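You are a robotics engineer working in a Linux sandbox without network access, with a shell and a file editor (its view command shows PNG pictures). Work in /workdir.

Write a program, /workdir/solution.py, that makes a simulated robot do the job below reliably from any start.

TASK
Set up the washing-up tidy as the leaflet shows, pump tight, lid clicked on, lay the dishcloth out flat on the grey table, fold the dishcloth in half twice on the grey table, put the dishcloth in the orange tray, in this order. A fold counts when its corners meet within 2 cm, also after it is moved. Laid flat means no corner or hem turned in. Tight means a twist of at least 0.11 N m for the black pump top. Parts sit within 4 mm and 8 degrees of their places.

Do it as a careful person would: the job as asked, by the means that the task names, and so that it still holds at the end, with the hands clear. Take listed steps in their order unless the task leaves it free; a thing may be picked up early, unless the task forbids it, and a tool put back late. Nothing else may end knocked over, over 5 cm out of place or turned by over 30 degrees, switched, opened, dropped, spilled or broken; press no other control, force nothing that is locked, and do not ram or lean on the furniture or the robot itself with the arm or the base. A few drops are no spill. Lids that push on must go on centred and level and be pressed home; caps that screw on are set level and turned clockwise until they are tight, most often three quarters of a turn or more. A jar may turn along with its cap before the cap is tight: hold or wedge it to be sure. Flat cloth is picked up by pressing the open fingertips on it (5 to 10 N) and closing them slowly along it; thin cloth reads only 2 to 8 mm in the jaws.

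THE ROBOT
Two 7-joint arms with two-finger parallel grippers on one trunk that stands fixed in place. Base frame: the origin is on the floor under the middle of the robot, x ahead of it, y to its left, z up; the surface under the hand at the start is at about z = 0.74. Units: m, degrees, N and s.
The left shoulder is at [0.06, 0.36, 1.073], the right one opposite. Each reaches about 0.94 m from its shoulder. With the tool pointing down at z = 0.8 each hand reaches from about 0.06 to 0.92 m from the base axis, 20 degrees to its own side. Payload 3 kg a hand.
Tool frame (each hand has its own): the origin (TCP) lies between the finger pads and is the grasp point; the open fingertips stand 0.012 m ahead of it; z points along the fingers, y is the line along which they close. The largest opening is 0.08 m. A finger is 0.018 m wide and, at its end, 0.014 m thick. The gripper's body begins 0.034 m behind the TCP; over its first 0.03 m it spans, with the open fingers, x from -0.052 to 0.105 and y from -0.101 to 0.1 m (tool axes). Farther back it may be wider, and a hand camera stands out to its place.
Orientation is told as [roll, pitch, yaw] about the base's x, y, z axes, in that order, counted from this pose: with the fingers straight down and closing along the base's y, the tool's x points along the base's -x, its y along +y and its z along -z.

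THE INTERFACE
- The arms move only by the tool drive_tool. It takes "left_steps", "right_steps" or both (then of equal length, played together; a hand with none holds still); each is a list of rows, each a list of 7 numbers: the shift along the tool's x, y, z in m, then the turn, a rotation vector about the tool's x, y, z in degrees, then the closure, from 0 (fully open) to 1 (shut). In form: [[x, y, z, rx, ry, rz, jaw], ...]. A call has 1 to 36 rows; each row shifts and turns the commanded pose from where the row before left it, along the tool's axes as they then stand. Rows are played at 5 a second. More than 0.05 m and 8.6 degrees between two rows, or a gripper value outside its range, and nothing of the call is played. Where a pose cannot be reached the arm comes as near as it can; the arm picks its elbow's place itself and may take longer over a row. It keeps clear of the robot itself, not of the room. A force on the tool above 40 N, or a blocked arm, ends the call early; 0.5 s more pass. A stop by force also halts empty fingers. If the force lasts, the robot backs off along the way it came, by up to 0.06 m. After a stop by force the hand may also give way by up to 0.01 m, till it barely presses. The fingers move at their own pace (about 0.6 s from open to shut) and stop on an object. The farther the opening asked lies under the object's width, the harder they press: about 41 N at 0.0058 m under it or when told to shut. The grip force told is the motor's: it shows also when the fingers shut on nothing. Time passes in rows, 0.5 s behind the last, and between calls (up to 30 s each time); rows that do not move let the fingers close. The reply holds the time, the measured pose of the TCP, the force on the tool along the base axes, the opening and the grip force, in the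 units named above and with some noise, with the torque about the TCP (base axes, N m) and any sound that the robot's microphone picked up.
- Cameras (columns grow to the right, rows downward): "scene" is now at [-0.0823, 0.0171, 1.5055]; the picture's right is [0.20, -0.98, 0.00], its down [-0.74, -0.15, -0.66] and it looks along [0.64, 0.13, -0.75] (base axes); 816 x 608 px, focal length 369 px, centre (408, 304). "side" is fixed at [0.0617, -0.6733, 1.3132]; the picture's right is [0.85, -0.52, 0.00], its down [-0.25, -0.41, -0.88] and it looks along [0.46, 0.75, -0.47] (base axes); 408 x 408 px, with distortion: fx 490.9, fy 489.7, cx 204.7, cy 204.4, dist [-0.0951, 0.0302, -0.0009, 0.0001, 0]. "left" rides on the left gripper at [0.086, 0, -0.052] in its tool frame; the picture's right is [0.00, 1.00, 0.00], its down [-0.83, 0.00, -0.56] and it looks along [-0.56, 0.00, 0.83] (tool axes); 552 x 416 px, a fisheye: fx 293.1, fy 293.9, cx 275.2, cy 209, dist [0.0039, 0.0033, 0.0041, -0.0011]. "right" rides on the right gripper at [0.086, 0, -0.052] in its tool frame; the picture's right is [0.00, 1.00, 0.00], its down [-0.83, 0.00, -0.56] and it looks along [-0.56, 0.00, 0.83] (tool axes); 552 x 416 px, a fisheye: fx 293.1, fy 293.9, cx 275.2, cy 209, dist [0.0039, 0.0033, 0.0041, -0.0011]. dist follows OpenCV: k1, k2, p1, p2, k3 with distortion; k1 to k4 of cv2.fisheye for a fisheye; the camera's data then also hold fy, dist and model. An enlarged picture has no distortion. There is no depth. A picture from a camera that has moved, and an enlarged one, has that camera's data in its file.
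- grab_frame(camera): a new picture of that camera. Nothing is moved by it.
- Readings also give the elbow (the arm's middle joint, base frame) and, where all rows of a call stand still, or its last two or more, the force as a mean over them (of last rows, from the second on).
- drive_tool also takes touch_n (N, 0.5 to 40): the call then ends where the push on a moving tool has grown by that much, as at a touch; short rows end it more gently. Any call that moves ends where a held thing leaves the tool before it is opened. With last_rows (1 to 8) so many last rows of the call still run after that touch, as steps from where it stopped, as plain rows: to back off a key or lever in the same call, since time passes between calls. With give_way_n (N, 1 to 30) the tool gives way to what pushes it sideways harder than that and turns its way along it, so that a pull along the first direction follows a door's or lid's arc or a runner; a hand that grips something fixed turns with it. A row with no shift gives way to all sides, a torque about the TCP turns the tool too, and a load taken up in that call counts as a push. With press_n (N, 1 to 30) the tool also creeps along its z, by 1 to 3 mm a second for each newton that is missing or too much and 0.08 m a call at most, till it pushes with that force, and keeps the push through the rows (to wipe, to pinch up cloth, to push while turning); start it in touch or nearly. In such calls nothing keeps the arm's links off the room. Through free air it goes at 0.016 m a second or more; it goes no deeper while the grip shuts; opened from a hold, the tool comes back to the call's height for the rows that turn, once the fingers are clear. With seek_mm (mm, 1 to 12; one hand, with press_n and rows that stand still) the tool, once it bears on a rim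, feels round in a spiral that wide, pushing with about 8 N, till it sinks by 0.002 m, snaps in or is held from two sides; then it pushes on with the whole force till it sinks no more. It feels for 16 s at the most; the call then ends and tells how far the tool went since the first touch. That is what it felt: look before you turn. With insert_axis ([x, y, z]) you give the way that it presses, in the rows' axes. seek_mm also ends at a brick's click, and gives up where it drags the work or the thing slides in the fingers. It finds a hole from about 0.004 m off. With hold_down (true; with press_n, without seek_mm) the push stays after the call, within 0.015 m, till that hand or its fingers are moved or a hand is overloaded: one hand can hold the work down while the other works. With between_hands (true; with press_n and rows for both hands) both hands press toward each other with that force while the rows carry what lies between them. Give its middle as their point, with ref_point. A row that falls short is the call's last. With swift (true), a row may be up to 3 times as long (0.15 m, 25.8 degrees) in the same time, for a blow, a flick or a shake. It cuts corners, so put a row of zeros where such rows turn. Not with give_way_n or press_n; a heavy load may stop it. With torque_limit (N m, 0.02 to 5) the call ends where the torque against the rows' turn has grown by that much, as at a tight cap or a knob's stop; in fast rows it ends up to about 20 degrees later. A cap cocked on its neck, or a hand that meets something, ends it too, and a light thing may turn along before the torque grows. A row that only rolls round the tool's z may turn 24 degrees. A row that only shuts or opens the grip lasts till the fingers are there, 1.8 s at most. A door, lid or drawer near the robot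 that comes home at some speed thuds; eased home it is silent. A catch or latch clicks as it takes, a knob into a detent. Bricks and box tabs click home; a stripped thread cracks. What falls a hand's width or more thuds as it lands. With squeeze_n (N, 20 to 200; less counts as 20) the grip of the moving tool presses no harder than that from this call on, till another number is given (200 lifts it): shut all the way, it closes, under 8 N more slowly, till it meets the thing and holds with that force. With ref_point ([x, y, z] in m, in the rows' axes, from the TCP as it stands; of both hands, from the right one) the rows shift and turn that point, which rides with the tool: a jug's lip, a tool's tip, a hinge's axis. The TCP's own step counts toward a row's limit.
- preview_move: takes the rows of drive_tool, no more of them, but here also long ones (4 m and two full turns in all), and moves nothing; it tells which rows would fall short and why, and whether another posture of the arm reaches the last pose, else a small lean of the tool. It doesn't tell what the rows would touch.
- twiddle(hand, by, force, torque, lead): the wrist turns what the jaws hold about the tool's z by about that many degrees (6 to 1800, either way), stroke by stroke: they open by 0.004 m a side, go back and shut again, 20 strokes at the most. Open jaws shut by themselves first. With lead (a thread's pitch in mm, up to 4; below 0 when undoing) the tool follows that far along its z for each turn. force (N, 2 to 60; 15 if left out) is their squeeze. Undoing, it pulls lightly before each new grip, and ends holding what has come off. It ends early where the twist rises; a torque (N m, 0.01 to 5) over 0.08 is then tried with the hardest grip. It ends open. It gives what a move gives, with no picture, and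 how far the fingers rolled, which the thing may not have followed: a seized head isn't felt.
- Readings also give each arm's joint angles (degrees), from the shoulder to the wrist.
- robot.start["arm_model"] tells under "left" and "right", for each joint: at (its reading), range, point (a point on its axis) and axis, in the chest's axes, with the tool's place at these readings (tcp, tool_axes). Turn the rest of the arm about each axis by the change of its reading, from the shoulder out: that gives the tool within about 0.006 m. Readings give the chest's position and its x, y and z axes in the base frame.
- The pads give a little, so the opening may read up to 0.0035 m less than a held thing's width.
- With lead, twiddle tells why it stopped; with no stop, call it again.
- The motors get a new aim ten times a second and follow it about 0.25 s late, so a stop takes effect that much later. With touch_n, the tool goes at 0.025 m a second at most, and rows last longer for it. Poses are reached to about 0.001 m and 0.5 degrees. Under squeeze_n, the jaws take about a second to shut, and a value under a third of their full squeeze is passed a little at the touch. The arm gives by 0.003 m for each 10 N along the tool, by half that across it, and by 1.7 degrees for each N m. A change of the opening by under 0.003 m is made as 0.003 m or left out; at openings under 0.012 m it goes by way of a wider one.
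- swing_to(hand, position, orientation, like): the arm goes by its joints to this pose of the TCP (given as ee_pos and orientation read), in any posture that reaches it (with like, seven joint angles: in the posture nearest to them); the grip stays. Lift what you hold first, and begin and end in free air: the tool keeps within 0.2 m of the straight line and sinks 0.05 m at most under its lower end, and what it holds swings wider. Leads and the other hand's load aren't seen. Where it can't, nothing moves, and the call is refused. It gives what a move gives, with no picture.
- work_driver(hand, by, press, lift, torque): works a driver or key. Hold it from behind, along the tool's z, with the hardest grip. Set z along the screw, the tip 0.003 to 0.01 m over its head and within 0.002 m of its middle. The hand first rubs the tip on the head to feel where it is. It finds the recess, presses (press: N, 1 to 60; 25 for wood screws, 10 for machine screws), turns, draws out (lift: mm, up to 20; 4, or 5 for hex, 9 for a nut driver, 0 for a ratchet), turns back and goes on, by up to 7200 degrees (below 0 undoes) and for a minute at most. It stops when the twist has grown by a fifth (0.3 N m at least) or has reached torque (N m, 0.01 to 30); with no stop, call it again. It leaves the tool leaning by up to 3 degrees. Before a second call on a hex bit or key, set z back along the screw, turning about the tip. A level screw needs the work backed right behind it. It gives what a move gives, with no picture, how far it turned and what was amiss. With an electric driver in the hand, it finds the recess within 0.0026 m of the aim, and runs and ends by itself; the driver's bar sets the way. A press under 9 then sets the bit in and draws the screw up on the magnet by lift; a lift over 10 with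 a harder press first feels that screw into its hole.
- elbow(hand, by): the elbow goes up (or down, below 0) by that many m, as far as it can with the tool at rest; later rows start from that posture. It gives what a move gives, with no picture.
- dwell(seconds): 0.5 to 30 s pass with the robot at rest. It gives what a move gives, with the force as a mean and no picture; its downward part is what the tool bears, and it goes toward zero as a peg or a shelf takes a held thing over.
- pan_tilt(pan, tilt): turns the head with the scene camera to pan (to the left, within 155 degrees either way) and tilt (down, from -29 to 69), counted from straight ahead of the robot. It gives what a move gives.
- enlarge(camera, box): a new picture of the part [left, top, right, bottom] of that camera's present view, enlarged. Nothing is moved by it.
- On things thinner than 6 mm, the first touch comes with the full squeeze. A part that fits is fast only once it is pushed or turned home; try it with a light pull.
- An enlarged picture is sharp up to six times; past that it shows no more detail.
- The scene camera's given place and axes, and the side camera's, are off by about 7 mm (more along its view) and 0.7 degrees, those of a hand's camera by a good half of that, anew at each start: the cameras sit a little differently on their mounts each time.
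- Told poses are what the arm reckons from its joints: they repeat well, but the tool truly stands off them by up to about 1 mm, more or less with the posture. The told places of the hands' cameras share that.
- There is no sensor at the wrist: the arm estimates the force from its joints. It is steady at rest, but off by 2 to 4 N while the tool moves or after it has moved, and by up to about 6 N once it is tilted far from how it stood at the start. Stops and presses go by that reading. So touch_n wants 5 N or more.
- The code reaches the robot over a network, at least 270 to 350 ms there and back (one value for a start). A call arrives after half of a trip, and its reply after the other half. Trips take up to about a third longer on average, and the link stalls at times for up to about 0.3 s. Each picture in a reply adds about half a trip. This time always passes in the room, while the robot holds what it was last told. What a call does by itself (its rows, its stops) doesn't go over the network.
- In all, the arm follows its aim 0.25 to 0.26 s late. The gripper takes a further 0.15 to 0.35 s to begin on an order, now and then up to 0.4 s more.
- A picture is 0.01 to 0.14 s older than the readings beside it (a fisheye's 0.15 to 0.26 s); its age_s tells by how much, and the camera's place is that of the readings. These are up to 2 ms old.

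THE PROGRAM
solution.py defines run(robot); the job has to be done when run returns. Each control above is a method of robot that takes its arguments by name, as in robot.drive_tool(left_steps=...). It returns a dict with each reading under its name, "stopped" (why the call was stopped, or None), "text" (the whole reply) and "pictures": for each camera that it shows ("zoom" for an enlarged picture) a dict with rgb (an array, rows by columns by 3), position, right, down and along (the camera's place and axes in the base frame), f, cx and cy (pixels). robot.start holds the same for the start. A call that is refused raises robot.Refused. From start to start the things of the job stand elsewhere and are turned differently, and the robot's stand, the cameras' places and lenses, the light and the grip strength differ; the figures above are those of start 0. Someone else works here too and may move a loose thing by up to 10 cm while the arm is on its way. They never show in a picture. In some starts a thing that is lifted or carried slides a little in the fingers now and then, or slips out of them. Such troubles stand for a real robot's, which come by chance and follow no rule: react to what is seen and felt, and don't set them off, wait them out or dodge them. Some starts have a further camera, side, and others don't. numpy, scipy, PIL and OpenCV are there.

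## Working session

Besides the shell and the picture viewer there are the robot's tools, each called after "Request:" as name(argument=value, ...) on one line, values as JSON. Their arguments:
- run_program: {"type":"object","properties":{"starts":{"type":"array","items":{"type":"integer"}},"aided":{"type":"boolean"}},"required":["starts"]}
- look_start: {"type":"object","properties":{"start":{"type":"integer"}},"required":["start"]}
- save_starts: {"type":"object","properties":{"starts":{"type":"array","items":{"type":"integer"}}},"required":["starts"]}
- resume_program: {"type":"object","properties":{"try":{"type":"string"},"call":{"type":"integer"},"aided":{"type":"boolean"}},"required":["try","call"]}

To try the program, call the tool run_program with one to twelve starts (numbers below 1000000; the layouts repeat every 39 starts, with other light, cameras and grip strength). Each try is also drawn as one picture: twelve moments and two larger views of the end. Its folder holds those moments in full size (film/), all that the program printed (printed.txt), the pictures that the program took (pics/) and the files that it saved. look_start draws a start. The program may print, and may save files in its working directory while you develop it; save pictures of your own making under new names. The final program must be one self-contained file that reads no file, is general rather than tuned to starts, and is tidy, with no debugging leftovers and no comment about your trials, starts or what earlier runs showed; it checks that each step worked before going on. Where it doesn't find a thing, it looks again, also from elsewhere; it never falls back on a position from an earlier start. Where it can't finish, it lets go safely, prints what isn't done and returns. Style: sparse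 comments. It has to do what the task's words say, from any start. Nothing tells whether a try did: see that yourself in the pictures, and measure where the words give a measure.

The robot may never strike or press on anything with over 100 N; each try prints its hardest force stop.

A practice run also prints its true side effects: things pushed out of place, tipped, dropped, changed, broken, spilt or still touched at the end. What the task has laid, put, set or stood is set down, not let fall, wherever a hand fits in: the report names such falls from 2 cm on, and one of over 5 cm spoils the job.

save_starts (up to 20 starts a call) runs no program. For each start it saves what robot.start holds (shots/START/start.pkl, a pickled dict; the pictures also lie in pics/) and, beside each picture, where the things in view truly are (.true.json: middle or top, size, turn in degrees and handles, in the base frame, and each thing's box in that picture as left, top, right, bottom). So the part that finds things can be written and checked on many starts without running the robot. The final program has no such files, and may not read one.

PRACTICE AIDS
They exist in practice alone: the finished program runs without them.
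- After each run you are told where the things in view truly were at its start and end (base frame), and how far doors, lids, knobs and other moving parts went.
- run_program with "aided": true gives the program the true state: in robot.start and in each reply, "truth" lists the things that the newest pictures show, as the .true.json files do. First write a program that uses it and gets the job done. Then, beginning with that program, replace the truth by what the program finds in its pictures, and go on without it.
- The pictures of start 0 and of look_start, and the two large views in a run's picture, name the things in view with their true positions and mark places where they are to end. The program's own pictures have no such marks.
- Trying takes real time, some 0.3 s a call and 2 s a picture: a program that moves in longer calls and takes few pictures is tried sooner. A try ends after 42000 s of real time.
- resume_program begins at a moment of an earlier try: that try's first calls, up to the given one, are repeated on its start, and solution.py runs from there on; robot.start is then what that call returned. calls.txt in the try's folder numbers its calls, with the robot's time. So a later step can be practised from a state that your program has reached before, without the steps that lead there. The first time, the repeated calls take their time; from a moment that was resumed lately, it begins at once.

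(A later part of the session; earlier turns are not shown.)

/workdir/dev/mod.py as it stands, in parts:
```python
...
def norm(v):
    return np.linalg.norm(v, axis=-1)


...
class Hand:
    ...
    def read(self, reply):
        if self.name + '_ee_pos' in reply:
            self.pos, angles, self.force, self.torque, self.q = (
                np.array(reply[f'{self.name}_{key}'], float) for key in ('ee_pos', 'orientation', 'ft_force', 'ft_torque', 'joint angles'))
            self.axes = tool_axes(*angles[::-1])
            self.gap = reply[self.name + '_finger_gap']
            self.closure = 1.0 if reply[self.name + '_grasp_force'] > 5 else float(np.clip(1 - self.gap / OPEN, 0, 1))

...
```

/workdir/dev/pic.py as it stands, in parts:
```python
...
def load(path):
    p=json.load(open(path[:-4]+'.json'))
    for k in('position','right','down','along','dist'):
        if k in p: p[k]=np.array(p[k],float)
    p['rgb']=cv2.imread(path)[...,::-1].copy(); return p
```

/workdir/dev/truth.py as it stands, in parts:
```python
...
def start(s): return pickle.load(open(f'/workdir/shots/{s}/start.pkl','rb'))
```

View /tmp/a.png

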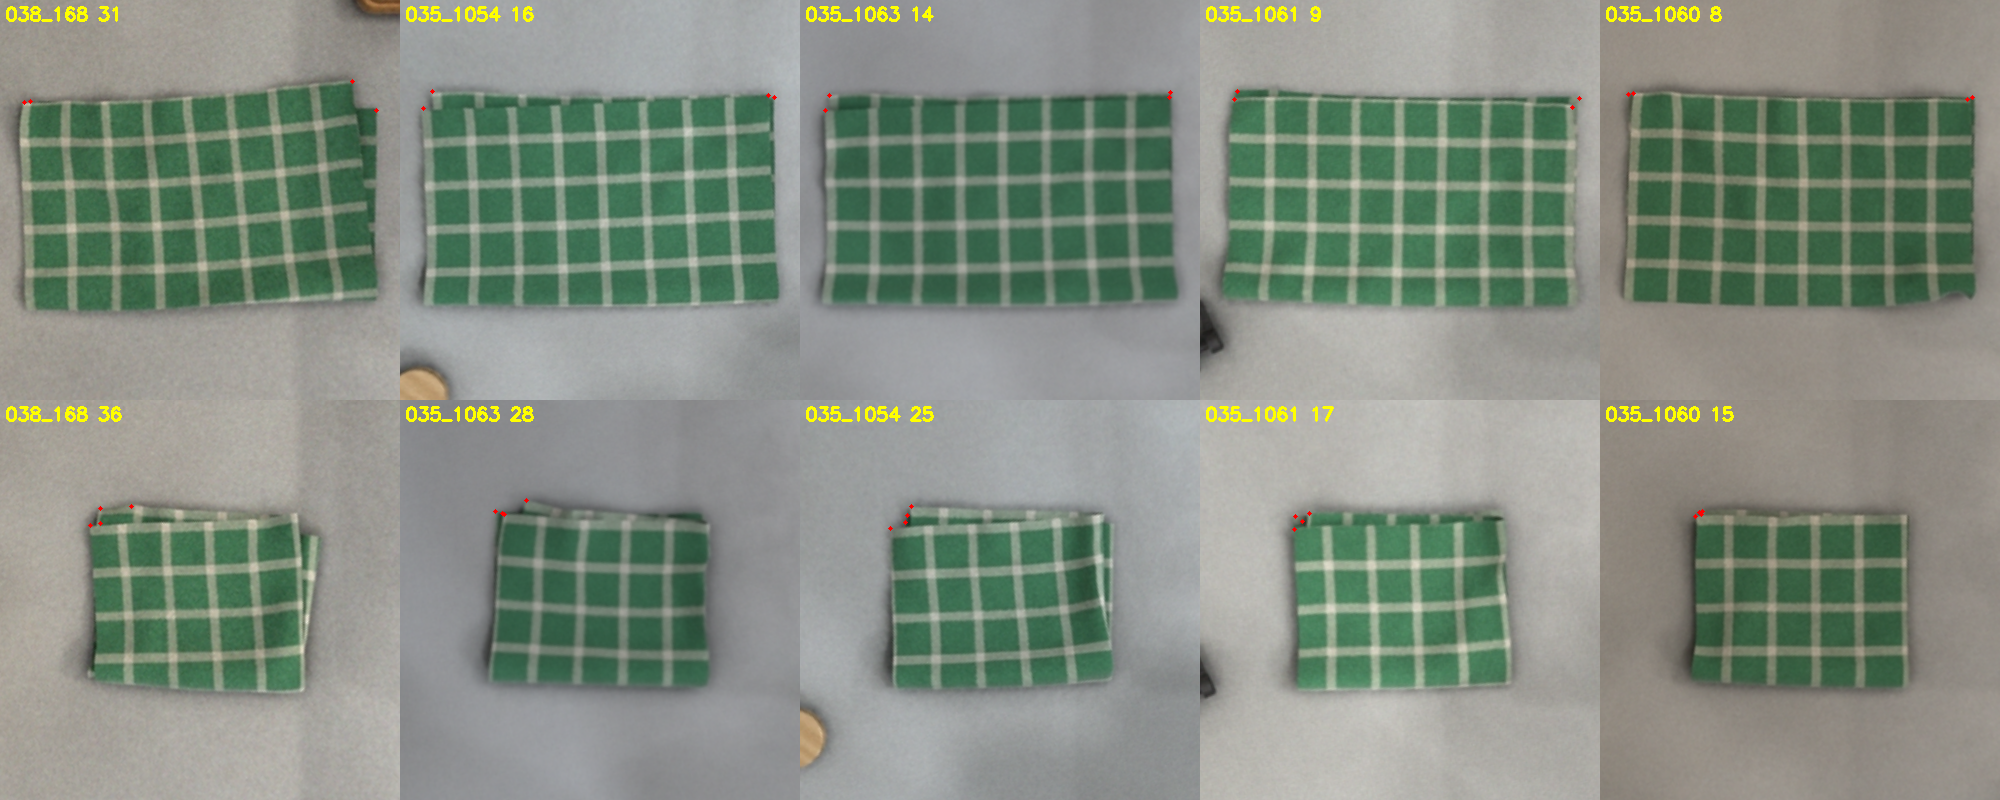

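```bash
cd /workdir; cp -r src /tmp/src_044; cat dev/r_exp.py; cat dev/res.txt; cat dev/r_res.py; cat dev/devhead.py; cat dev/p5.py; grep -n "SWIVEL" -A14 runs/038_start164/log.txt | cut -c1-230 | head -60
```

```text
def restore(robot, src, n):
    resumed(robot)
    K = []
    with open('/workdir/runs/%s/sights.pkl' % src, 'rb') as f:
        with suppress(EOFError):
            while True: K.append(pickle.load(f))
    K = [k for k in K if k['n'] <= n]
    body, room = Body(robot), Room()
    eyes = Eyes(body, room); k = K[-1]
    eyes.mount, eyes.grey, room.things, (room.front, room.wall), room.fitted = k['mount'], k['grey'], {a: Pose(*b) for a, b in k['things'].items()}, k['edges'], k['fitted']
    return body, room, eyes
SHOTS = []
def peek(body, hand, text):
    r = body.call('grab_frame', camera='scene'); C = true_cloth()[0]
    im = np.asarray(body.call('grab_frame', camera=hand.name)['pictures'][hand.name]['rgb'], np.uint8)[150:400, 130:420, ::-1].copy()
    cv2.putText(im, text, (5, 20), 0, 0.6, (0, 255, 255), 2); SHOTS.append(im)
    ims = SHOTS + [0 * im] * (-len(SHOTS) % 6); cv2.imwrite('/tmp/peek.png', np.vstack([np.hstack(ims[i:i + 6]) for i in range(0, len(ims), 6)]))
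    print(text, 'gap %.1f' % (1000 * hand.gap), np.round(1000 * (hand.pos - TABLE * UP)), ' '.join('(%.0f %.0f %.0f)' % tuple(1000 * c) for c in C - TABLE * UP))
_perform = Crew.perform
def perform(self, plan, first, last=None, **options):
    hand = list(plan)[-1]; last = last or len(plan[hand].steps); stopped = False
    cuts = [first] + [c for c in CUTS if first < c < last] + [last]
    for a, b in zip(cuts, cuts[1:]):
        stopped = stopped or _perform(self, plan, a, b, **options)
        if b in CUTS: peek(self.body, hand, str(b))
    return stopped
Crew.perform = perform
def run(robot):
    src, n, overhang, inset, *cuts = open('/workdir/dev/res.txt').read().split(); CUTS[:] = map(int, cuts)
    body, room, eyes = restore(robot, src, int(n))
    body.call('grab_frame', camera='scene'); C = true_cloth()[0]
    room.cloth = balls(C.mean(0), 0.02)
    w = Laundry(body, room, eyes); room.things['tray'] = upright((min(room.front + 0.55, 0.94), room.wall - 0.789, TABLE), 90)
    quad = w.look().quad(); quad[:2, 0] = quad[:1:-1, 0] - 0.3315
    w.overhang = float(overhang) / 1000; w.half_span = lambda hem: hem / 2 - float(inset) / 1000
    if overhang != '19': quad[:2, 0] -= 0.002
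    w.fold(quad)
    w.look(); C = true_cloth()[0]; print('end', np.round(1000 * (C - TABLE * UP)).tolist())
CUTS = []
038_start168 394 19 42 6 7 9 15
def restore(robot, src, n):
    resumed(robot)
    K = []
    with open('/workdir/runs/%s/sights.pkl' % src, 'rb') as f:
        with suppress(EOFError):
            while True: K.append(pickle.load(f))
    K = [k for k in K if k['n'] <= n]
    body, room = Body(robot), Room()
    eyes = Eyes(body, room); k = K[-1]
    eyes.mount, eyes.grey, room.things, (room.front, room.wall), room.fitted = k['mount'], k['grey'], {a: Pose(*b) for a, b in k['things'].items()}, k['edges'], k['fitted']
    return body, room, eyes
SHOTS = []
def peek(body, hand, text):
    r = body.call('grab_frame', camera='scene'); C = true_cloth()[0]
    im = np.asarray(body.call('grab_frame', camera=hand.name)['pictures'][hand.name]['rgb'], np.uint8)[150:400, 130:420, ::-1].copy()
    cv2.putText(im, text, (5, 20), 0, 0.6, (0, 255, 255), 2); SHOTS.append(im)
    ims = SHOTS + [0 * im] * (-len(SHOTS) % 6); cv2.imwrite('/tmp/peek.png', np.vstack([np.hstack(ims[i:i + 6]) for i in range(0, len(ims), 6)]))
    print(text, 'gap %.1f' % (1000 * hand.gap), ' '.join('(%.0f %.0f %.0f)' % tuple(1000 * c) for c in (C - hand.pos) @ hand.axes), 'z', np.round(1000 * (C[:, 2] - TABLE)), 'max %.0f' % (1000 * norm(C[:, None] - C).max()))
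_perform = Crew.perform
def perform(self, plan, first, last=None, **options):
    hand = next(iter(plan)); last = last or len(plan[hand].steps); stopped = False
    cuts = [first] + [c for c in CUTS if first < c < last] + [last]
    for a, b in zip(cuts, cuts[1:]):
        stopped = stopped or _perform(self, plan, a, b, **options)
        if b in CUTS: peek(self.body, hand, str(b))
    return stopped
Crew.perform = perform
def run(robot):
    src, n, CUTS[:] = open('/workdir/dev/res.txt').read().split()[0], int(open('/workdir/dev/res.txt').read().split()[1]), map(int, open('/workdir/dev/res.txt').read().split()[2:])
    body, room, eyes = restore(robot, src, n)
    body.call('grab_frame', camera='scene'); C = true_cloth()[0]
    room.cloth = balls(C.mean(0) + (0.1, 0, 0), 0.02)
    w = Laundry(body, room, eyes); w.home = room.things['tray']
    quad = w.look().quad(); quad = np.roll(quad, -quad[:, 0].argmin(), 0); quad[0, 0] = min(quad[0, 0], room.front - 0.008 - w.overhang)
    w.check_shape(w.lay_in(quad))
    C = true_cloth()[0]; print('end', np.round(1000 * (C - C.mean(0))).tolist(), 'max %.0f' % (1000 * norm(C[:, None] - C).max()))
CUTS = []
import os, sys, time, pickle
_LOG = {'f': None, 't0': time.time(), 'n': 0, 'truth': {}, 'rec': []}
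def log(*a):
    if _LOG['f'] is None:
        _LOG['f'] = open('log.txt', 'w', buffering=1) if 'runs' in os.getcwd() else sys.stdout
        np.set_printoptions(precision=4, suppress=True, linewidth=220)
    print(*a, file=_LOG['f'])
def start_no():
    return int(os.getcwd().split('start')[-1].split('_')[0])
def trace(body, control, arguments, reply):
    _LOG['n'] += 1
    for t in reply.get('truth', []) or []:
        _LOG['truth'][t['name']] = t
    opts = {k: (np.round(v, 3).tolist() if isinstance(v, (list, float)) else v) for k, v in arguments.items() if not k.endswith('_steps') and k not in ('like', 'position', 'orientation', 'hand', 'insert_axis')}
    hands = [h for h in (body.left, body.right) if h.name + '_steps' in arguments or arguments.get('hand') == h.name]
    n = [len(v) for k, v in arguments.items() if k.endswith('_steps')][:1]
    known = ('stopped', 'text', 't', 'chest position', 'chest axes', 'head pan, tilt', 'pictures', 'truth', 'taken')
    extra = {k: v for k, v in reply.items() if k not in known and not k.startswith(('left', 'right', 'stopped'))}
    s = ' '.join('%s%s o%s F%s T%s g%.4f' % (h.name[0].upper(), h.pos.tolist(), reply[h.name + '_orientation'], h.force.tolist(), np.round(h.torque, 2).tolist(), h.gap) for h in hands if h.name + '_ee_pos' in reply)
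    extra.update({k[-10:]: v for k, v in reply.items() if k.endswith('mean force') and any(k.startswith(h.name) for h in hands) and 'press_n' in arguments})
    log('  #%d t%.1f %s%s %s %s %s %s' % (_LOG['n'], reply.get('t', -1), control[:5], n or '', opts or '', s.replace(', ', ','), 'STOP:' + reply['stopped'].split('; the comm')[0].replace('stopped in ', '').replace('the force on the tool changed by as much as was asked', 'touch') if reply.get('stopped') else '', extra or ''))
    _LOG['rec'].append((control, arguments, {k: v for k, v in reply.items() if k != 'pictures'}))
    if 'runs' in os.getcwd():
        with open('rec.pkl', 'ab') as f: pickle.dump(_LOG['rec'][-1], f)
    if reply.get('t', 0) > _LOG.get('cap', 1e9): raise TimeoutError('cap')
def resumed(robot):
    """Fills in what a resumed start lacks; tells whether this is a resumed run."""
    if 'arm_model' in robot.start and robot.start.get('t', 0) == 0: return False
    s = pickle.load(open('/workdir/shots/0/start.pkl', 'rb'))
    log('resumed with', [k for k in robot.start if not k.startswith(('left', 'right'))])
    robot.start.setdefault('arm_model', s['arm_model'])
    return True
"""Planning of the cloth steps on the saved layouts, with an ideal cloth."""
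from p1 import *
class F3(Fake):
    def reply(s):
        r=Fake.reply(s)
        for n in ('left','right'):
            if s.gap[n]<0.001: r[n+'_finger_gap']=0.004
        return r
class Seen:
    def __init__(s,q): s.q=q; s.centre=q.mean(0); s.edge=q; s.share=1
    def quad(s):
        q=s.q[np.argsort(bearing(s.q-s.q.mean(0)))]; return np.roll(q,-(np.roll(q,-1,0)-q)[:,1].argmin(),0).copy()
    def near_side(s): return np.array([0,sides_of(s.quad())[0]])
class E(Eyes):
    def look(s,wide=False): return None
    def find_tray(s):
        s.visit(s.room.things['tray'].pos,0.5,(0,10,20,30,40,50),-45+np.array([0,15,-15,30,-30])); return s.room.things['tray']
    def find_cloth(s,centre):
        s.visit(centre,0.47,(0,10,20,30)); q=s.q
        s.room.cloth=balls(np.linspace(np.linspace(q[0],q[1],8),np.linspace(q[3],q[2],8),8).reshape(-1,3)+.011*UP,.02); return Seen(q)
class L(Laundry):
    def slide(s,start,end,turn=0.0,gap=0.07):
        Laundry.slide(s,start,end,turn,gap); s.eyes.q=end-0.003*unit(end-start)+(s.eyes.q-start)@spin(turn*UP).T
def assembled(n):
    room=layout(n)
    if os.environ.get('MOVE'):
        r=np.random.default_rng(n+100*int(os.environ['MOVE'])); d=vec(r.choice([.241,.291,.341,.391,.441])-room.front,r.choice([.549,.599,.649])-room.wall,0)
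        room.front+=d[0]; room.wall+=d[1]; room.things={k:Pose(p.pos+d,p.axes) for k,p in room.things.items()}; room.cloth[:,:3]+=d
    for name in PARTS:
        room.things[name]=upright(room.seat(name),bearing(room.things['base'].axes[:,0])-90); room.fitted.append(name)
    return room
def rect(front,y,length,width,yaw=0):
    return vec(front+.027+length/2,y,TABLE)+np.array([(-1,1,0),(-1,-1,0),(1,-1,0),(1,1,0)])*(length/2,width/2,0)@spin(yaw*UP).T
if __name__=='__main__':
  mod.trace=lambda *a:None
  out=[]
  mod.log=lambda *a: out.append(' '.join(map(str,a)).replace('   PLAN ','').replace('np.float64','').replace(', ',',')) if 'PLAN' in str(a[0]) and ('both' in a[0] or float(a[0].split()[-1])>4) else None
  for n in map(int,sys.argv[1:]):
   for length,width in (CLOTH[::-1],CLOTH):
    f=F3(n); body=Body(f); room=assembled(n); eyes=E(body,room); job=L(body,room,eyes); t0=time.process_time(); out.clear()
    try:
        job.home=eyes.find_tray()
        job.move_tray(upright((min(job.front+0.55,0.94),room.wall-0.789,TABLE),90))
        eyes.q=rect(room.front,job.lane,length,width,3); job.centre=job.middle
        out.append('T'); job.turn_over(job.look()); quad=eyes.q=rect(room.front,job.lane,length,width)
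        out.append('M'); job.smooth(job.look().quad(),(2,1),(3,0))
        if length<.3:
            out.append("W"); job.swivel(job.look().quad()); raise Trouble("end")
        for step in (job.fold,job.fold,job.stow):
            out.append(step.__name__[0].upper()); eyes.q=step(quad); quad=np.roll(job.check_shape(eyes.q),1,0)
    except Trouble as e: out.append('!!! %s'%e)
    print(n,'%.2f %.2f'%(room.front,room.wall),length,'t %.0f cpu %.0f'%(f.t,time.process_time()-t0),' | '.join(out),flush=True)
475:SWIVEL
476-   PLAN both 7.5 60 -180 apart 0.013
477-  #343 t720.6 drive[1]  L[0.4523,-0.0002,1.1298] o[0.0,21.9,15.2] F[-3.2,-0.6,0.0] T[0.25,-0.18,0.08] g0.0300 R[0.3998,-0.4803,1.1001] o[0.0,0.2,0.1] F[1.9,4.4,0.1] T[-0.28,0.25,0.01] g0.0300  
478-  #344 t723.1 swing  L[0.3996,0.3605,1.0995] o[-0.1,0.0,0.0] F[-1.3,-0.1,0.9] T[0.04,-0.23,0.0] g0.0300  
479-  #345 t726.7 swing  R[0.276,-0.1526,0.8437] o[0.2,0.0,-89.9] F[2.6,2.1,-0.1] T[-0.19,0.46,-0.04] g0.0300  
480-  #346 t732.0 swing  L[0.5129,0.119,0.8442] o[-0.1,0.0,149.8] F[0.2,-1.3,-0.1] T[0.25,-0.05,0.08] g0.0300  
481-  #347 t733.8 drive[5]  L[0.4868,0.0891,0.7737] o[-0.1,-0.1,149.9] F[-1.5,-1.2,-0.4] T[0.17,-0.14,0.11] g0.0300 R[0.3028,-0.1217,0.7743] o[0.2,0.0,-89.9] F[1.2,1.1,1.3] T[-0.24,0.1,-0.06] g0.0300  
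482-  #348 t736.8 drive[6]  L[0.4867,0.0888,0.7544] o[-0.1,0.0,149.9] F[-2.0,1.1,0.7] T[-0.07,-0.39,0.05] g0.0300 R[0.3028,-0.122,0.7538] o[0.0,0.1,-89.9] F[0.5,2.8,1.8] T[-0.51,0.22,0.03] g0.0300 STOP:row 6 (right hand): the forc
483-TROUBLE a hand was stopped: stopped in row 6 (right hand): the force on the tool passed its limit at 66 N (the readings are from after the stop); the commanded pose is now the measured one
484-  #349 t737.8 drive[1]  L[0.4867,0.0887,0.7544] o[-0.1,0.0,149.9] F[-2.2,1.2,0.9] T[-0.06,-0.34,0.02] g0.0300  {'stops so far': '1, the hardest at 66 N'}
485-  #350 t739.1 drive[3]  L[0.4866,0.089,0.8395] o[-0.1,0.1,149.9] F[-1.0,0.7,1.0] T[0.08,-0.33,0.05] g0.0300  {'stops so far': '1, the hardest at 66 N'}
486-  #351 t740.9 drive[1]  R[0.3032,-0.1221,0.755] o[0.1,0.0,-89.8] F[0.7,3.5,-0.1] T[-0.39,0.25,0.14] g0.0300  {'stops so far': '1, the hardest at 66 N'}
487-  #352 t742.4 drive[3]  R[0.3027,-0.1219,0.8404] o[0.1,0.0,-89.8] F[0.1,3.0,0.1] T[-0.48,0.27,0.01] g0.0300  {'stops so far': '1, the hardest at 66 N'}
488-  #353 t746.2 swing  R[0.3994,-0.4798,1.1] o[0.1,0.0,-0.2] F[2.5,4.2,0.0] T[-0.4,0.27,0.09] g0.0300  {'stops so far': '1, the hardest at 66 N'}
489-  #354 t748.4 swing  L[0.4045,0.0039,1.1297] o[0.0,21.9,164.9] F[0.3,0.5,0.0] T[0.15,-0.01,-0.17] g0.0300  {'stops so far': '1, the hardest at 66 N'}
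--
512:SWIVEL
513-   PLAN both 7.5 60 -150 apart 0.013
514-  #371 t792.1 drive[1]  L[0.4522,0.0004,1.1294] o[0.1,22.0,14.9] F[-1.2,0.4,0.6] T[0.16,-0.26,-0.04] g0.0300 R[0.4003,-0.4801,1.0996] o[-0.1,0.0,0.0] F[0.1,2.3,2.3] T[-0.37,0.29,0.06] g0.0300  {'stops so far': '1, the hardest 
515-  #372 t794.4 swing  L[0.3999,0.3602,1.1001] o[-0.4,-0.1,0.0] F[-2.4,1.1,1.0] T[0.07,-0.35,-0.01] g0.0300  {'stops so far': '1, the hardest at 66 N'}
516-  #373 t798.0 swing  R[0.2765,-0.1526,0.8436] o[0.1,0.0,-60.1] F[0.4,2.3,2.5] T[-0.19,0.18,0.19] g0.0300  {'stops so far': '1, the hardest at 66 N'}
517-  #374 t803.3 swing  L[0.5128,0.1192,0.8442] o[0.1,0.0,150.1] F[-0.7,-0.5,1.3] T[0.17,-0.01,-0.03] g0.0300  {'stops so far': '1, the hardest at 66 N'}
518-  #375 t805.1 drive[5]  L[0.4866,0.089,0.7741] o[0.1,0.0,150.1] F[-0.1,-0.4,0.2] T[0.15,-0.05,0.14] g0.0300 R[0.3031,-0.122,0.7737] o[0.1,0.0,-60.1] F[1.3,0.5,1.0] T[-0.14,0.31,-0.01] g0.0300  {'stops so far': '1, the hardest 
519-  #376 t807.3 drive[6]  L[0.4879,0.089,0.754] o[0.0,0.1,150.2] F[-0.6,1.1,4.2] T[0.12,-0.04,0.09] g0.0300 R[0.3023,-0.1222,0.7534] o[0.0,0.1,-60.1] F[-1.1,2.2,17.7] T[-0.29,0.54,-0.1] g0.0300  {'stops so far': '1, the hardest 
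520-  #377 t808.2 drive[2]  L[0.4879,0.0889,0.7542] o[0.1,0.0,150.1] F[-0.4,1.0,0.7] T[0.12,-0.1,0.06] g0.0300 R[0.3025,-0.1223,0.7538] o[0.0,0.0,-60.1] F[0.8,3.5,1.6] T[-0.34,0.32,-0.03] g0.0301 STOP:row 1 (right hand): the force
521-TROUBLE a hand was stopped: stopped in row 1 (right hand): the force on the tool passed its limit at 46 N (the readings are from after the stop); the commanded pose is now the measured one
522-  #378 t809.2 drive[1]  L[0.4879,0.089,0.7542] o[0.1,0.0,150.1] F[-0.4,1.0,0.9] T[0.1,-0.11,0.08] g0.0300  {'stops so far': '2, the hardest at 66 N'}
523-  #379 t810.6 drive[3]  L[0.4876,0.0896,0.8397] o[0.1,0.0,150.1] F[-0.4,-0.7,0.3] T[0.22,0.07,0.02] g0.0300  {'stops so far': '2, the hardest at 66 N'}
524-  #380 t811.6 drive[1]  R[0.3025,-0.1221,0.7538] o[0.0,0.0,-60.0] F[0.8,2.7,3.0] T[-0.33,0.31,-0.03] g0.0300  {'stops so far': '2, the hardest at 66 N'}
525-  #381 t813.2 drive[3]  R[0.3027,-0.1225,0.8389] o[0.1,0.1,-60.1] F[1.8,2.2,-0.4] T[-0.39,0.43,0.07] g0.0300  {'stops so far': '2, the hardest at 66 N'}
526-  #382 t815.3 swing  R[0.3233,-0.1796,0.9394] o[-0.8,-1.1,-44.0] F[1.0,1.8,-0.1] T[-0.16,0.23,-0.16] g0.0300  {'stops so far': '2, the hardest at 66 N'}
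--
552:SWIVEL
553-   PLAN both 7.4 60 -150 apart 0.013
554-  #402 t866.1 drive[1]  L[0.4535,-0.0004,1.1296] o[0.0,21.8,14.8] F[-2.0,0.1,-0.5] T[0.1,-0.27,0.15] g0.0300 R[0.4002,-0.4796,1.1] o[0.1,0.0,0.0] F[0.9,2.3,0.0] T[-0.26,0.21,0.01] g0.0300  {'stops so far': '2, the hardest at 6
555-  #403 t868.4 swing  L[0.3996,0.3603,1.1007] o[0.0,0.1,-0.1] F[-2.5,-1.1,0.7] T[0.13,-0.27,-0.05] g0.0300  {'stops so far': '2, the hardest at 66 N'}
556-  #404 t872.0 swing  R[0.2766,-0.1531,0.844] o[0.2,0.1,-60.0] F[1.7,2.0,1.4] T[-0.2,0.34,0.14] g0.0300  {'stops so far': '2, the hardest at 66 N'}
557-  #405 t877.3 swing  L[0.5138,0.1182,0.8443] o[0.2,-0.1,150.0] F[-0.5,-1.2,0.1] T[0.34,-0.14,0.03] g0.0300  {'stops so far': '2, the hardest at 66 N'}
558-  #406 t879.1 drive[5]  L[0.4873,0.0881,0.7743] o[0.2,-0.1,150.1] F[-2.8,-1.2,2.9] T[0.25,-0.44,0.13] g0.0300 R[0.3036,-0.1224,0.774] o[0.1,0.0,-60.0] F[1.2,2.3,1.6] T[-0.24,0.23,0.19] g0.0300  {'stops so far': '2, the hardest
559-  #407 t881.9 drive[6]  L[0.488,0.0884,0.7541] o[0.1,0.1,150.0] F[-1.1,-1.6,5.7] T[0.09,-0.24,0.05] g0.0300 R[0.302,-0.1225,0.7538] o[-0.1,0.0,-59.9] F[-0.4,2.9,0.0] T[-0.36,0.18,0.15] g0.0300  {'stops so far': '2, the hardest
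560-  #408 t884.0 drive[2]  L[0.4881,0.0883,0.7543] o[0.2,-0.1,150.1] F[-2.4,-0.3,2.6] T[0.04,-0.33,0.15] g0.0300 R[0.3023,-0.1228,0.7539] o[0.0,0.0,-59.9] F[1.5,1.7,0.5] T[-0.19,0.31,0.05] g0.0300 STOP:row 2 (right hand): the for
561-TROUBLE a hand was stopped: stopped in row 2 (right hand): the force on the tool passed its limit at 51 N (the readings are from after the stop); the commanded pose is now the measured one
562-  #409 t885.0 drive[1]  L[0.488,0.0883,0.7543] o[0.2,-0.1,150.1] F[-2.5,-0.1,3.3] T[0.03,-0.31,0.11] g0.0300  {'stops so far': '3, the hardest at 66 N'}
563-  #410 t886.6 drive[3]  L[0.4881,0.0885,0.8405] o[0.2,0.0,150.1] F[0.4,-0.5,-1.5] T[0.14,-0.02,-0.02] g0.0300  {'stops so far': '3, the hardest at 66 N'}
564-  #411 t888.3 drive[1]  R[0.3024,-0.1226,0.7538] o[0.1,0.0,-59.9] F[1.1,2.0,1.2] T[-0.17,0.34,0.07] g0.0300  {'stops so far': '3, the hardest at 66 N'}
565-  #412 t889.9 drive[3]  R[0.3026,-0.1225,0.8401] o[0.0,0.0,-60.0] F[0.9,0.5,-1.2] T[-0.14,0.33,-0.01] g0.0300  {'stops so far': '3, the hardest at 66 N'}
566-  #413 t891.9 swing  R[0.3227,-0.179,0.9403] o[-1.0,-1.0,-43.7] F[-0.3,2.6,-0.9] T[-0.35,0.23,-0.1] g0.0300  {'stops so far': '3, the hardest at 66 N'}
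--
592:SWIVEL
593-   PLAN both 7.4 60 -150 apart 0.013
594-  #433 t941.5 drive[1]  L[0.4515,0.0004,1.1297] o[-0.1,22.1,15.0] F[-2.3,-1.2,-0.4] T[0.38,-0.43,0.09] g0.0300 R[0.4003,-0.4801,1.1] o[0.1,0.0,-0.1] F[-0.5,1.3,0.1] T[-0.28,-0.04,0.03] g0.0300  {'stops so far': '3, the hardest
595-  #434 t944.6 swing  L[0.4,0.3599,1.1004] o[0.0,0.1,0.2] F[-0.8,-1.4,0.8] T[0.31,-0.2,0.08] g0.0300  {'stops so far': '3, the hardest at 66 N'}
596-  #435 t948.2 swing  R[0.2766,-0.1528,0.8443] o[0.3,-0.2,-59.9] F[1.9,2.1,-0.2] T[-0.18,0.38,0.18] g0.0300  {'stops so far': '3, the hardest at 66 N'}
597-  #436 t953.6 swing  L[0.5145,0.1184,0.8442] o[0.0,-0.1,150.1] F[-1.0,-0.5,2.7] T[0.3,-0.08,-0.04] g0.0300  {'stops so far': '3, the hardest at 66 N'}
598-  #437 t955.4 drive[5]  L[0.4877,0.0883,0.7739] o[0.0,-0.2,150.2] F[-1.5,0.7,0.4] T[0.19,-0.22,0.0] g0.0300 R[0.3032,-0.1222,0.7735] o[0.3,-0.1,-59.9] F[0.3,2.6,0.2] T[-0.18,0.03,0.13] g0.0300  {'stops so far': '3, the hardest
599-  #438 t957.5 drive[6]  L[0.4883,0.0879,0.7543] o[0.0,0.0,150.1] F[-1.9,-1.2,4.0] T[0.16,-0.15,0.01] g0.0300 R[0.3027,-0.1225,0.7535] o[-0.1,0.0,-59.9] F[-0.2,-0.5,14.9] T[0.13,0.24,0.04] g0.0300  {'stops so far': '3, the hard
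600-  #439 t958.3 drive[2]  L[0.4883,0.088,0.7545] o[0.0,-0.1,150.1] F[-1.4,-0.3,0.3] T[0.09,-0.19,0.02] g0.0300 R[0.3031,-0.1224,0.7538] o[-0.1,0.0,-59.9] F[0.7,1.8,2.1] T[-0.39,0.18,0.06] g0.0300 STOP:row 1 (right hand): the for
601-TROUBLE a hand was stopped: stopped in row 1 (right hand): the force on the tool passed its limit at 49 N (the readings are from after the stop); the commanded pose is now the measured one
602-  #440 t959.4 drive[1]  L[0.4883,0.088,0.7545] o[0.0,-0.1,150.1] F[-1.6,-0.3,0.1] T[0.07,-0.21,0.01] g0.0300  {'stops so far': '4, the hardest at 66 N'}
603-  #441 t960.8 drive[3]  L[0.4885,0.0878,0.8397] o[0.0,-0.1,150.2] F[-0.9,-0.8,-1.3] T[0.21,-0.18,-0.02] g0.0300  {'stops so far': '4, the hardest at 66 N'}
```

```bash
cd /workdir/dev; cat > q11.py <<'E'
import pickle,glob,numpy as np,sys
np.set_printoptions(suppress=True,linewidth=200,precision=1)
def recs(d):
    out=[]
    try:
        with open(d+'/rec.pkl','rb') as f:
            while True: out.append(pickle.load(f))
    except (EOFError,FileNotFoundError): pass
    return out
R=recs('/workdir/runs/038_start164')
for n in (347,348,376,377,408): print(n,R[n-1][2]['right_joint angles'],R[n-1][2]['right_elbow'],R[n-1][2]['stopped'])
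s=pickle.load(open('/workdir/shots/0/start.pkl','rb')); print(s['arm_model']['right']['range'])
print('--- all force stops'); hi=[]
for d in sorted(glob.glob('/workdir/runs/0[34]*_start*')):
    for n,(c,a,r) in enumerate(recs(d)):
        st=r.get('stopped') or ''
        if 'passed its limit' in st or 'blocked' in st:
            h='right' if 'right hand' in st or a.get('hand')=='right' or ('left_steps' not in a and 'right_steps' in a) else 'left'
            print(d[14:],n+1,h,np.round(np.array(r[h+'_ee_pos'])*1000),np.array(r[h+'_joint angles']),st.split('limit at')[-1][:6])
        for h in ('left','right'):
            if h+'_steps' in a and h+'_ee_pos' in r and r[h+'_ee_pos'][2]<0.757 and not st: hi.append((r[h+'_joint angles'][3],d[14:],n+1,h,r[h+'_ee_pos']))
hi.sort(key=lambda x:-x[0]); print(len(hi)); [print(x) for x in hi[:25]]
E
python3 q11.py
```

```text
347 [-65.7, -27.9, 127.7, 156.5, 76.4, 22.2, 80.0] [0.0399, -0.1581, 1.329] None
348 [-69.6, -32.5, 132.6, 154.0, 83.9, 23.5, 74.5] [0.0409, -0.1359, 1.3099] stopped in row 6 (right hand): the force on the tool passed its limit at 66 N (the readings are from after the stop); the commanded pose is now the measured one
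376 [-78.8, -28.0, 140.7, 154.4, 79.8, 17.7, 46.2] [0.0712, -0.149, 1.322] None
377 [-78.7, -27.9, 140.6, 154.4, 79.6, 17.6, 46.3] [0.0712, -0.149, 1.322] stopped in row 1 (right hand): the force on the tool passed its limit at 46 N (the readings are from after the stop); the commanded pose is now the measured one
408 [-78.5, -27.9, 140.5, 154.5, 79.6, 17.7, 46.2] [0.0708, -0.1501, 1.3219] stopped in row 2 (right hand): the force on the tool passed its limit at 51 N (the readings are from after the stop); the commanded pose is now the measured one
[[-164.0, 164.0], [-99.0, 99.0], [-164.0, 164.0], [6.0, 174.0], [-164.0, 164.0], [-33.0, 179.0], [-209.0, 119.0]]
--- all force stops
031_start117 22 left [530. 482. 936.] [-17.5  11.8  -1.2 122.   12.4  68.8  24.1] stoppe
031_start117 23 left [530. 484. 920.] [-17.4  13.4  -1.2 122.6  12.4  66.4  23.6] stoppe
031_start117 27 left [528. 484. 922.] [-17.4  12.9  -1.3 122.8  12.3  66.8  23.7] stoppe
031_start126 183 left [501. 475. 914.] [-15.6   0.8  -0.6 143.5  12.7  38.7  62.9] stoppe
031_start126 184 left [502. 474. 910.] [-15.6   1.4  -0.6 143.6  13.1  37.9  62.8] stoppe
031_start126 188 left [502. 475. 930.] [-15.6  -1.3  -0.7 143.   12.1  41.2  63.9] stoppe
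031_start90 245 left [533.  45. 774.] [ 35.3  33.3   0.8 121.4 -68.4  30.  -51.8]  40 N 
031_start90 423 left [514. 336. 793.] [  5.   18.8  -1.6 145.2   0.9  15.8 -47.5]  40 N 
035_start1059 68 right [ 630. -199.  753.] [ -9.7  42.4  23.9 113.8 -32.6  30.4 -98.9]  40 N 
035_start1061 205 left [290. 108. 754.] [-69.9 -30.5 135.7 154.1  82.2  20.7 -47.4]  54 N 
038_start164 348 right [ 303. -122.  754.] [-69.6 -32.5 132.6 154.   83.9  23.5  74.5]  66 N 
038_start164 377 right [ 302. -122.  754.] [-78.7 -27.9 140.6 154.4  79.6  17.6  46.3]  46 N 
038_start164 408 right [ 302. -123.  754.] [-78.5 -27.9 140.5 154.5  79.6  17.7  46.2]  51 N 
038_start164 439 right [ 303. -122.  754.] [-79.  -27.9 140.8 154.4  79.2  17.5  46.4]  49 N 
038_start164 469 right [ 303. -122.  754.] [-79.4 -27.7 141.2 154.5  78.8  17.2  46.8]  50 N 
038_start164 499 right [ 303. -122.  754.] [-78.7 -27.8 140.4 154.4  79.2  17.7  46.4]  53 N 
038_start164 531 right [ 309. -124.  754.] [-80.1 -28.1 140.6 154.   78.5  18.   44.7]  45 N 
038_start164 560 right [ 310. -123.  754.] [-74.2 -30.8 135.4 153.6  81.2  21.4  44.9]  55 N 
038_start164 589 right [ 309. -124.  754.] [-74.1 -30.7 135.5 153.7  81.2  21.3  45. ]  54 N 
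044_start1070 308 right [418. -17. 754.] [ 43.6  29.    0.2 135.7  -0.2  15.1 -76.1]  60 N 
044_start1070 368 right [ 355. -132.  754.] [-84.2 -31.6 137.4 149.8  75.4  21.4 -67.1]  52 N 
044_start1070 450 right [ 346. -135.  754.] [-84.2 -30.5 138.4 151.1  76.5  20.2 -65.4]  51 N 
044_start1070 521 right [ 344. -136.  755.] [-83.5 -30.4 137.9 151.5  76.6  20.3 -59.8]  60 N 
2569
(159.6, '038_start164', 319, 'right', [0.2716, -0.1583, 0.7514])
(157.6, '044_start1070', 251, 'right', [0.3146, -0.1671, 0.745])
(157.5, '035_start1055', 90, 'right', [0.3104, -0.1621, 0.7447])
(157.0, '030_start93', 89, 'right', [0.3108, -0.157, 0.7445])
(156.6, '031_start119', 399, 'right', [0.3106, -0.1538, 0.7449])
(156.6, '035_start1061', 261, 'right', [0.2705, -0.1221, 0.7518])
(156.6, '038_start164', 319, 'left', [0.2692, 0.1213, 0.7521])
(156.2, '038_start157', 327, 'right', [0.3104, -0.141, 0.7452])
(156.2, '038_start158', 362, 'right', [0.3094, -0.1384, 0.7453])
(156.1, '030_start96', 114, 'right', [0.3105, -0.1384, 0.745])
(156.1, '035_start1054', 115, 'right', [0.3107, -0.1377, 0.745])
(156.1, '035_start1064', 117, 'right', [0.3106, -0.1394, 0.7446])
(156.1, '038_start166', 344, 'right', [0.312, -0.1489, 0.7449])
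(156.1, '038_start173', 351, 'right', [0.3127, -0.1398, 0.7452])
(156.0, '031_start119', 443, 'right', [0.3107, -0.138, 0.7446])
(156.0, '038_start159', 318, 'right', [0.3122, -0.1392, 0.7453])
(156.0, '038_start167', 370, 'right', [0.311, -0.1395, 0.7447])
(155.9, '030_start93', 127, 'right', [0.3106, -0.1372, 0.7447])
(155.9, '035_start1056', 185, 'right', [0.3103, -0.1367, 0.7452])
(155.9, '035_start1061', 221, 'left', [0.2836, 0.1165, 0.7556])
(155.9, '038_start166', 378, 'right', [0.3552, -0.1167, 0.756])
(155.8, '031_start118', 345, 'right', [0.3127, -0.1378, 0.7447])
(155.8, '035_start1061', 220, 'left', [0.2825, 0.1158, 0.7555])
(155.8, '038_start166', 375, 'right', [0.3545, -0.1166, 0.754])
(155.8, '038_start167', 333, 'right', [0.3115, -0.146, 0.7451])
```

```bash
cd /workdir/dev; cat > q12.py <<'E'
import pickle,glob,numpy as np,sys
np.set_printoptions(suppress=True,linewidth=200,precision=3)
exec(open('q11.py').read().split("R=recs")[0])
E=[]
for d in sorted(glob.glob('/workdir/runs/0[234]*_start*')):
    seen=set()
    for n,(c,a,r) in enumerate(recs(d)):
        for h in ('left','right'):
            if h+'_elbow' in r:
                e=np.array(r[h+'_elbow']); e[1]=abs(e[1]); key=(h,*np.round(e/0.03))
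                st='passed its limit' in (r.get('stopped') or '')
                if key in seen and not st: continue
                seen.add(key); E.append((np.hypot(e[0]+0.08,e[1]),e,np.array(r[h+'_joint angles']).round(),d[14:],n+1,h,c,st,np.round(np.linalg.norm(r[h+'_ft_force']))))
E.sort(key=lambda x:x[0]); print(len(E))
for x in E[:42]: print('%.3f'%x[0],*x[1:])
print(np.percentile([x[0] for x in E],[0.5,1,2,5,10]))
E
python3 q12.py
```

```text
11191
0.139 [0.  0.1 1.2] [ -72.  -51.  125.  142.  156.   30. -174.] 038_start168 877 right drive_tool False 2.0
0.142 [0.  0.1 1.2] [ -72.  -52.  125.  142.  156.   30. -174.] 038_start168 875 right drive_tool False 3.0
0.151 [0.  0.1 1.3] [ -70.  -46.  121.  144.  152.   26. -174.] 038_start168 874 right drive_tool False 2.0
0.153 [0.1 0.1 1.2] [ -77.  -56.  127.  138.  155.   32. -173.] 038_start168 876 right drive_tool False 3.0
0.158 [-0.1  0.1  1.2] [ 149.   70. -102.  158. -132.  -26.   29.] 026_start48 99 left drive_tool False 2.0
0.177 [0.1 0.1 1.3] [-78. -44. 130. 138. 101.  31.  86.] 035_start1056 631 left drive_tool False 5.0
0.178 [0.1 0.1 1.3] [-78. -44. 130. 133.  93.  30. -82.] 029_start45 250 left drive_tool False 3.0
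0.179 [0.1 0.1 1.3] [-80. -46. 132. 132.  96.  30. -84.] 029_start45 251 left drive_tool False 8.0
0.182 [0.  0.1 1.3] [-70. -32. 133. 154.  84.  24.  74.] 038_start164 348 right drive_tool True 3.0
0.183 [0.1 0.1 1.3] [-77. -41. 128. 139.  97.  30.  88.] 035_start1056 630 left drive_tool False 2.0
0.184 [-0.1  0.2  1.3] [ 149.   53. -121.  165. -117.   12.   19.] 026_start48 100 left swing_to False 2.0
0.187 [0.  0.1 1.3] [-70. -30. 136. 154.  82.  21. -47.] 035_start1061 205 left drive_tool True 2.0
0.190 [0.  0.1 1.3] [-69. -31. 128. 156.  45.  18.  83.] 044_start1070 536 right drive_tool False 1.0
0.190 [0.1 0.1 1.3] [-75. -34. 135. 155.  49.  15.  80.] 044_start1070 537 right drive_tool False 8.0
0.190 [0.1 0.1 1.3] [-73. -36. 123. 137.  82.  29. -75.] 029_start45 255 left drive_tool False 2.0
0.193 [-0.1  0.2  1.3] [ -32.  -48.   58.  167. -119.  -11.  -14.] 026_start55 62 left drive_tool False 5.0
0.193 [0.1 0.1 1.3] [109.  37. -69. 135.  77.  45.  80.] 035_start1057 198 right drive_tool False 2.0
0.195 [0.1 0.1 1.3] [112.  37. -77. 143.  58.  44.  79.] 038_start166 519 right drive_tool False 1.0
0.196 [0.  0.2 1.3] [-63. -30. 118. 142.  78.  26. -69.] 029_start45 249 left swing_to False 4.0
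0.196 [0.1 0.1 1.3] [112.  37. -76. 143.  58.  44.  79.] 030_start88 156 right drive_tool False 4.0
0.196 [0.1 0.1 1.3] [-74. -31. 135. 154.  81.  21.  45.] 038_start164 560 right drive_tool True 3.0
0.197 [-0.1  0.2  1.3] [ -31.  -48.   56.  168. -114.  -11.  -21.] 026_start55 78 left drive_tool False 4.0
0.197 [0.1 0.1 1.3] [-74. -31. 136. 154.  81.  21.  45.] 038_start164 589 right drive_tool True 2.0
0.198 [0.1 0.1 1.3] [ 91.  41. -25. 117.  35.  29.  70.] 035_start1055 116 left drive_tool False 2.0
0.198 [0.1 0.1 1.3] [ 94.  36. -29. 119.  33.  32.  71.] 035_start1055 117 left drive_tool False 2.0
0.198 [0.  0.2 1.3] [-58. -29. 113. 158.  37.  23.  86.] 044_start1070 541 right drive_tool False 2.0
0.198 [0.1 0.1 1.3] [112.  36. -76. 143.  57.  44.  80.] 035_start1063 170 right drive_tool False 2.0
0.198 [0.  0.2 1.3] [-66. -28. 128. 156.  76.  22.  80.] 038_start164 347 right drive_tool False 2.0
0.200 [-0.1  0.2  1.3] [151.  37. -96. 164.  53.  42.  96.] 028_start8 195 right drive_tool False 2.0
0.200 [0.1 0.1 1.3] [100.  36. -48. 147.  77.  27.  74.] 044_start1058 289 left drive_tool False 1.0
0.201 [0.1 0.1 1.3] [-70. -32. 120. 143.  85.  28.  96.] 035_start1056 634 left drive_tool False 1.0
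0.202 [0.1 0.1 1.3] [-70. -46.  61. 170.  54.  52.  11.] 038_start157 167 left swing_to False 1.0
0.203 [0.1 0.1 1.3] [100.  36. -47. 147.  76.  26.  44.] 044_start1060 269 left drive_tool False 3.0
0.204 [-0.   0.2  1.3] [150.  35. -96. 164.  50.  40.  97.] 035_start1061 359 right drive_tool False 1.0
0.205 [0.1 0.1 1.3] [100.  36. -48. 148.  77.  26.  43.] 044_start1066 537 left drive_tool False 2.0
0.205 [0.  0.2 1.3] [-67. -26. 131. 157.  74.  20. -42.] 035_start1061 200 left drive_tool False 2.0
0.205 [-0.1  0.2  1.3] [150.  35. -97. 164.  50.  40.  97.] 038_start164 715 right drive_tool False 3.0
0.207 [0.1 0.2 1.3] [-70. -45.  61. 170.  53.  50.  12.] 031_start118 178 left swing_to False 1.0
0.208 [0.1 0.1 1.3] [110.  35. -74. 142.  55.  42.  93.] 031_start118 397 right drive_tool False 2.0
0.208 [0.1 0.2 1.3] [-70. -45.  61. 170.  53.  51.  12.] 027_start40 205 left swing_to False 2.0
0.208 [0.1 0.1 1.3] [100.  33. -45. 149.  76.  24.  45.] 029_start44 196 right drive_tool False 2.0
0.209 [-0.1  0.2  1.3] [-42. -48.  28. 156.  42.  70. -28.] 028_start12 961 right swing_to False 1.0
[0.2 0.2 0.3 0.3 0.3]
```

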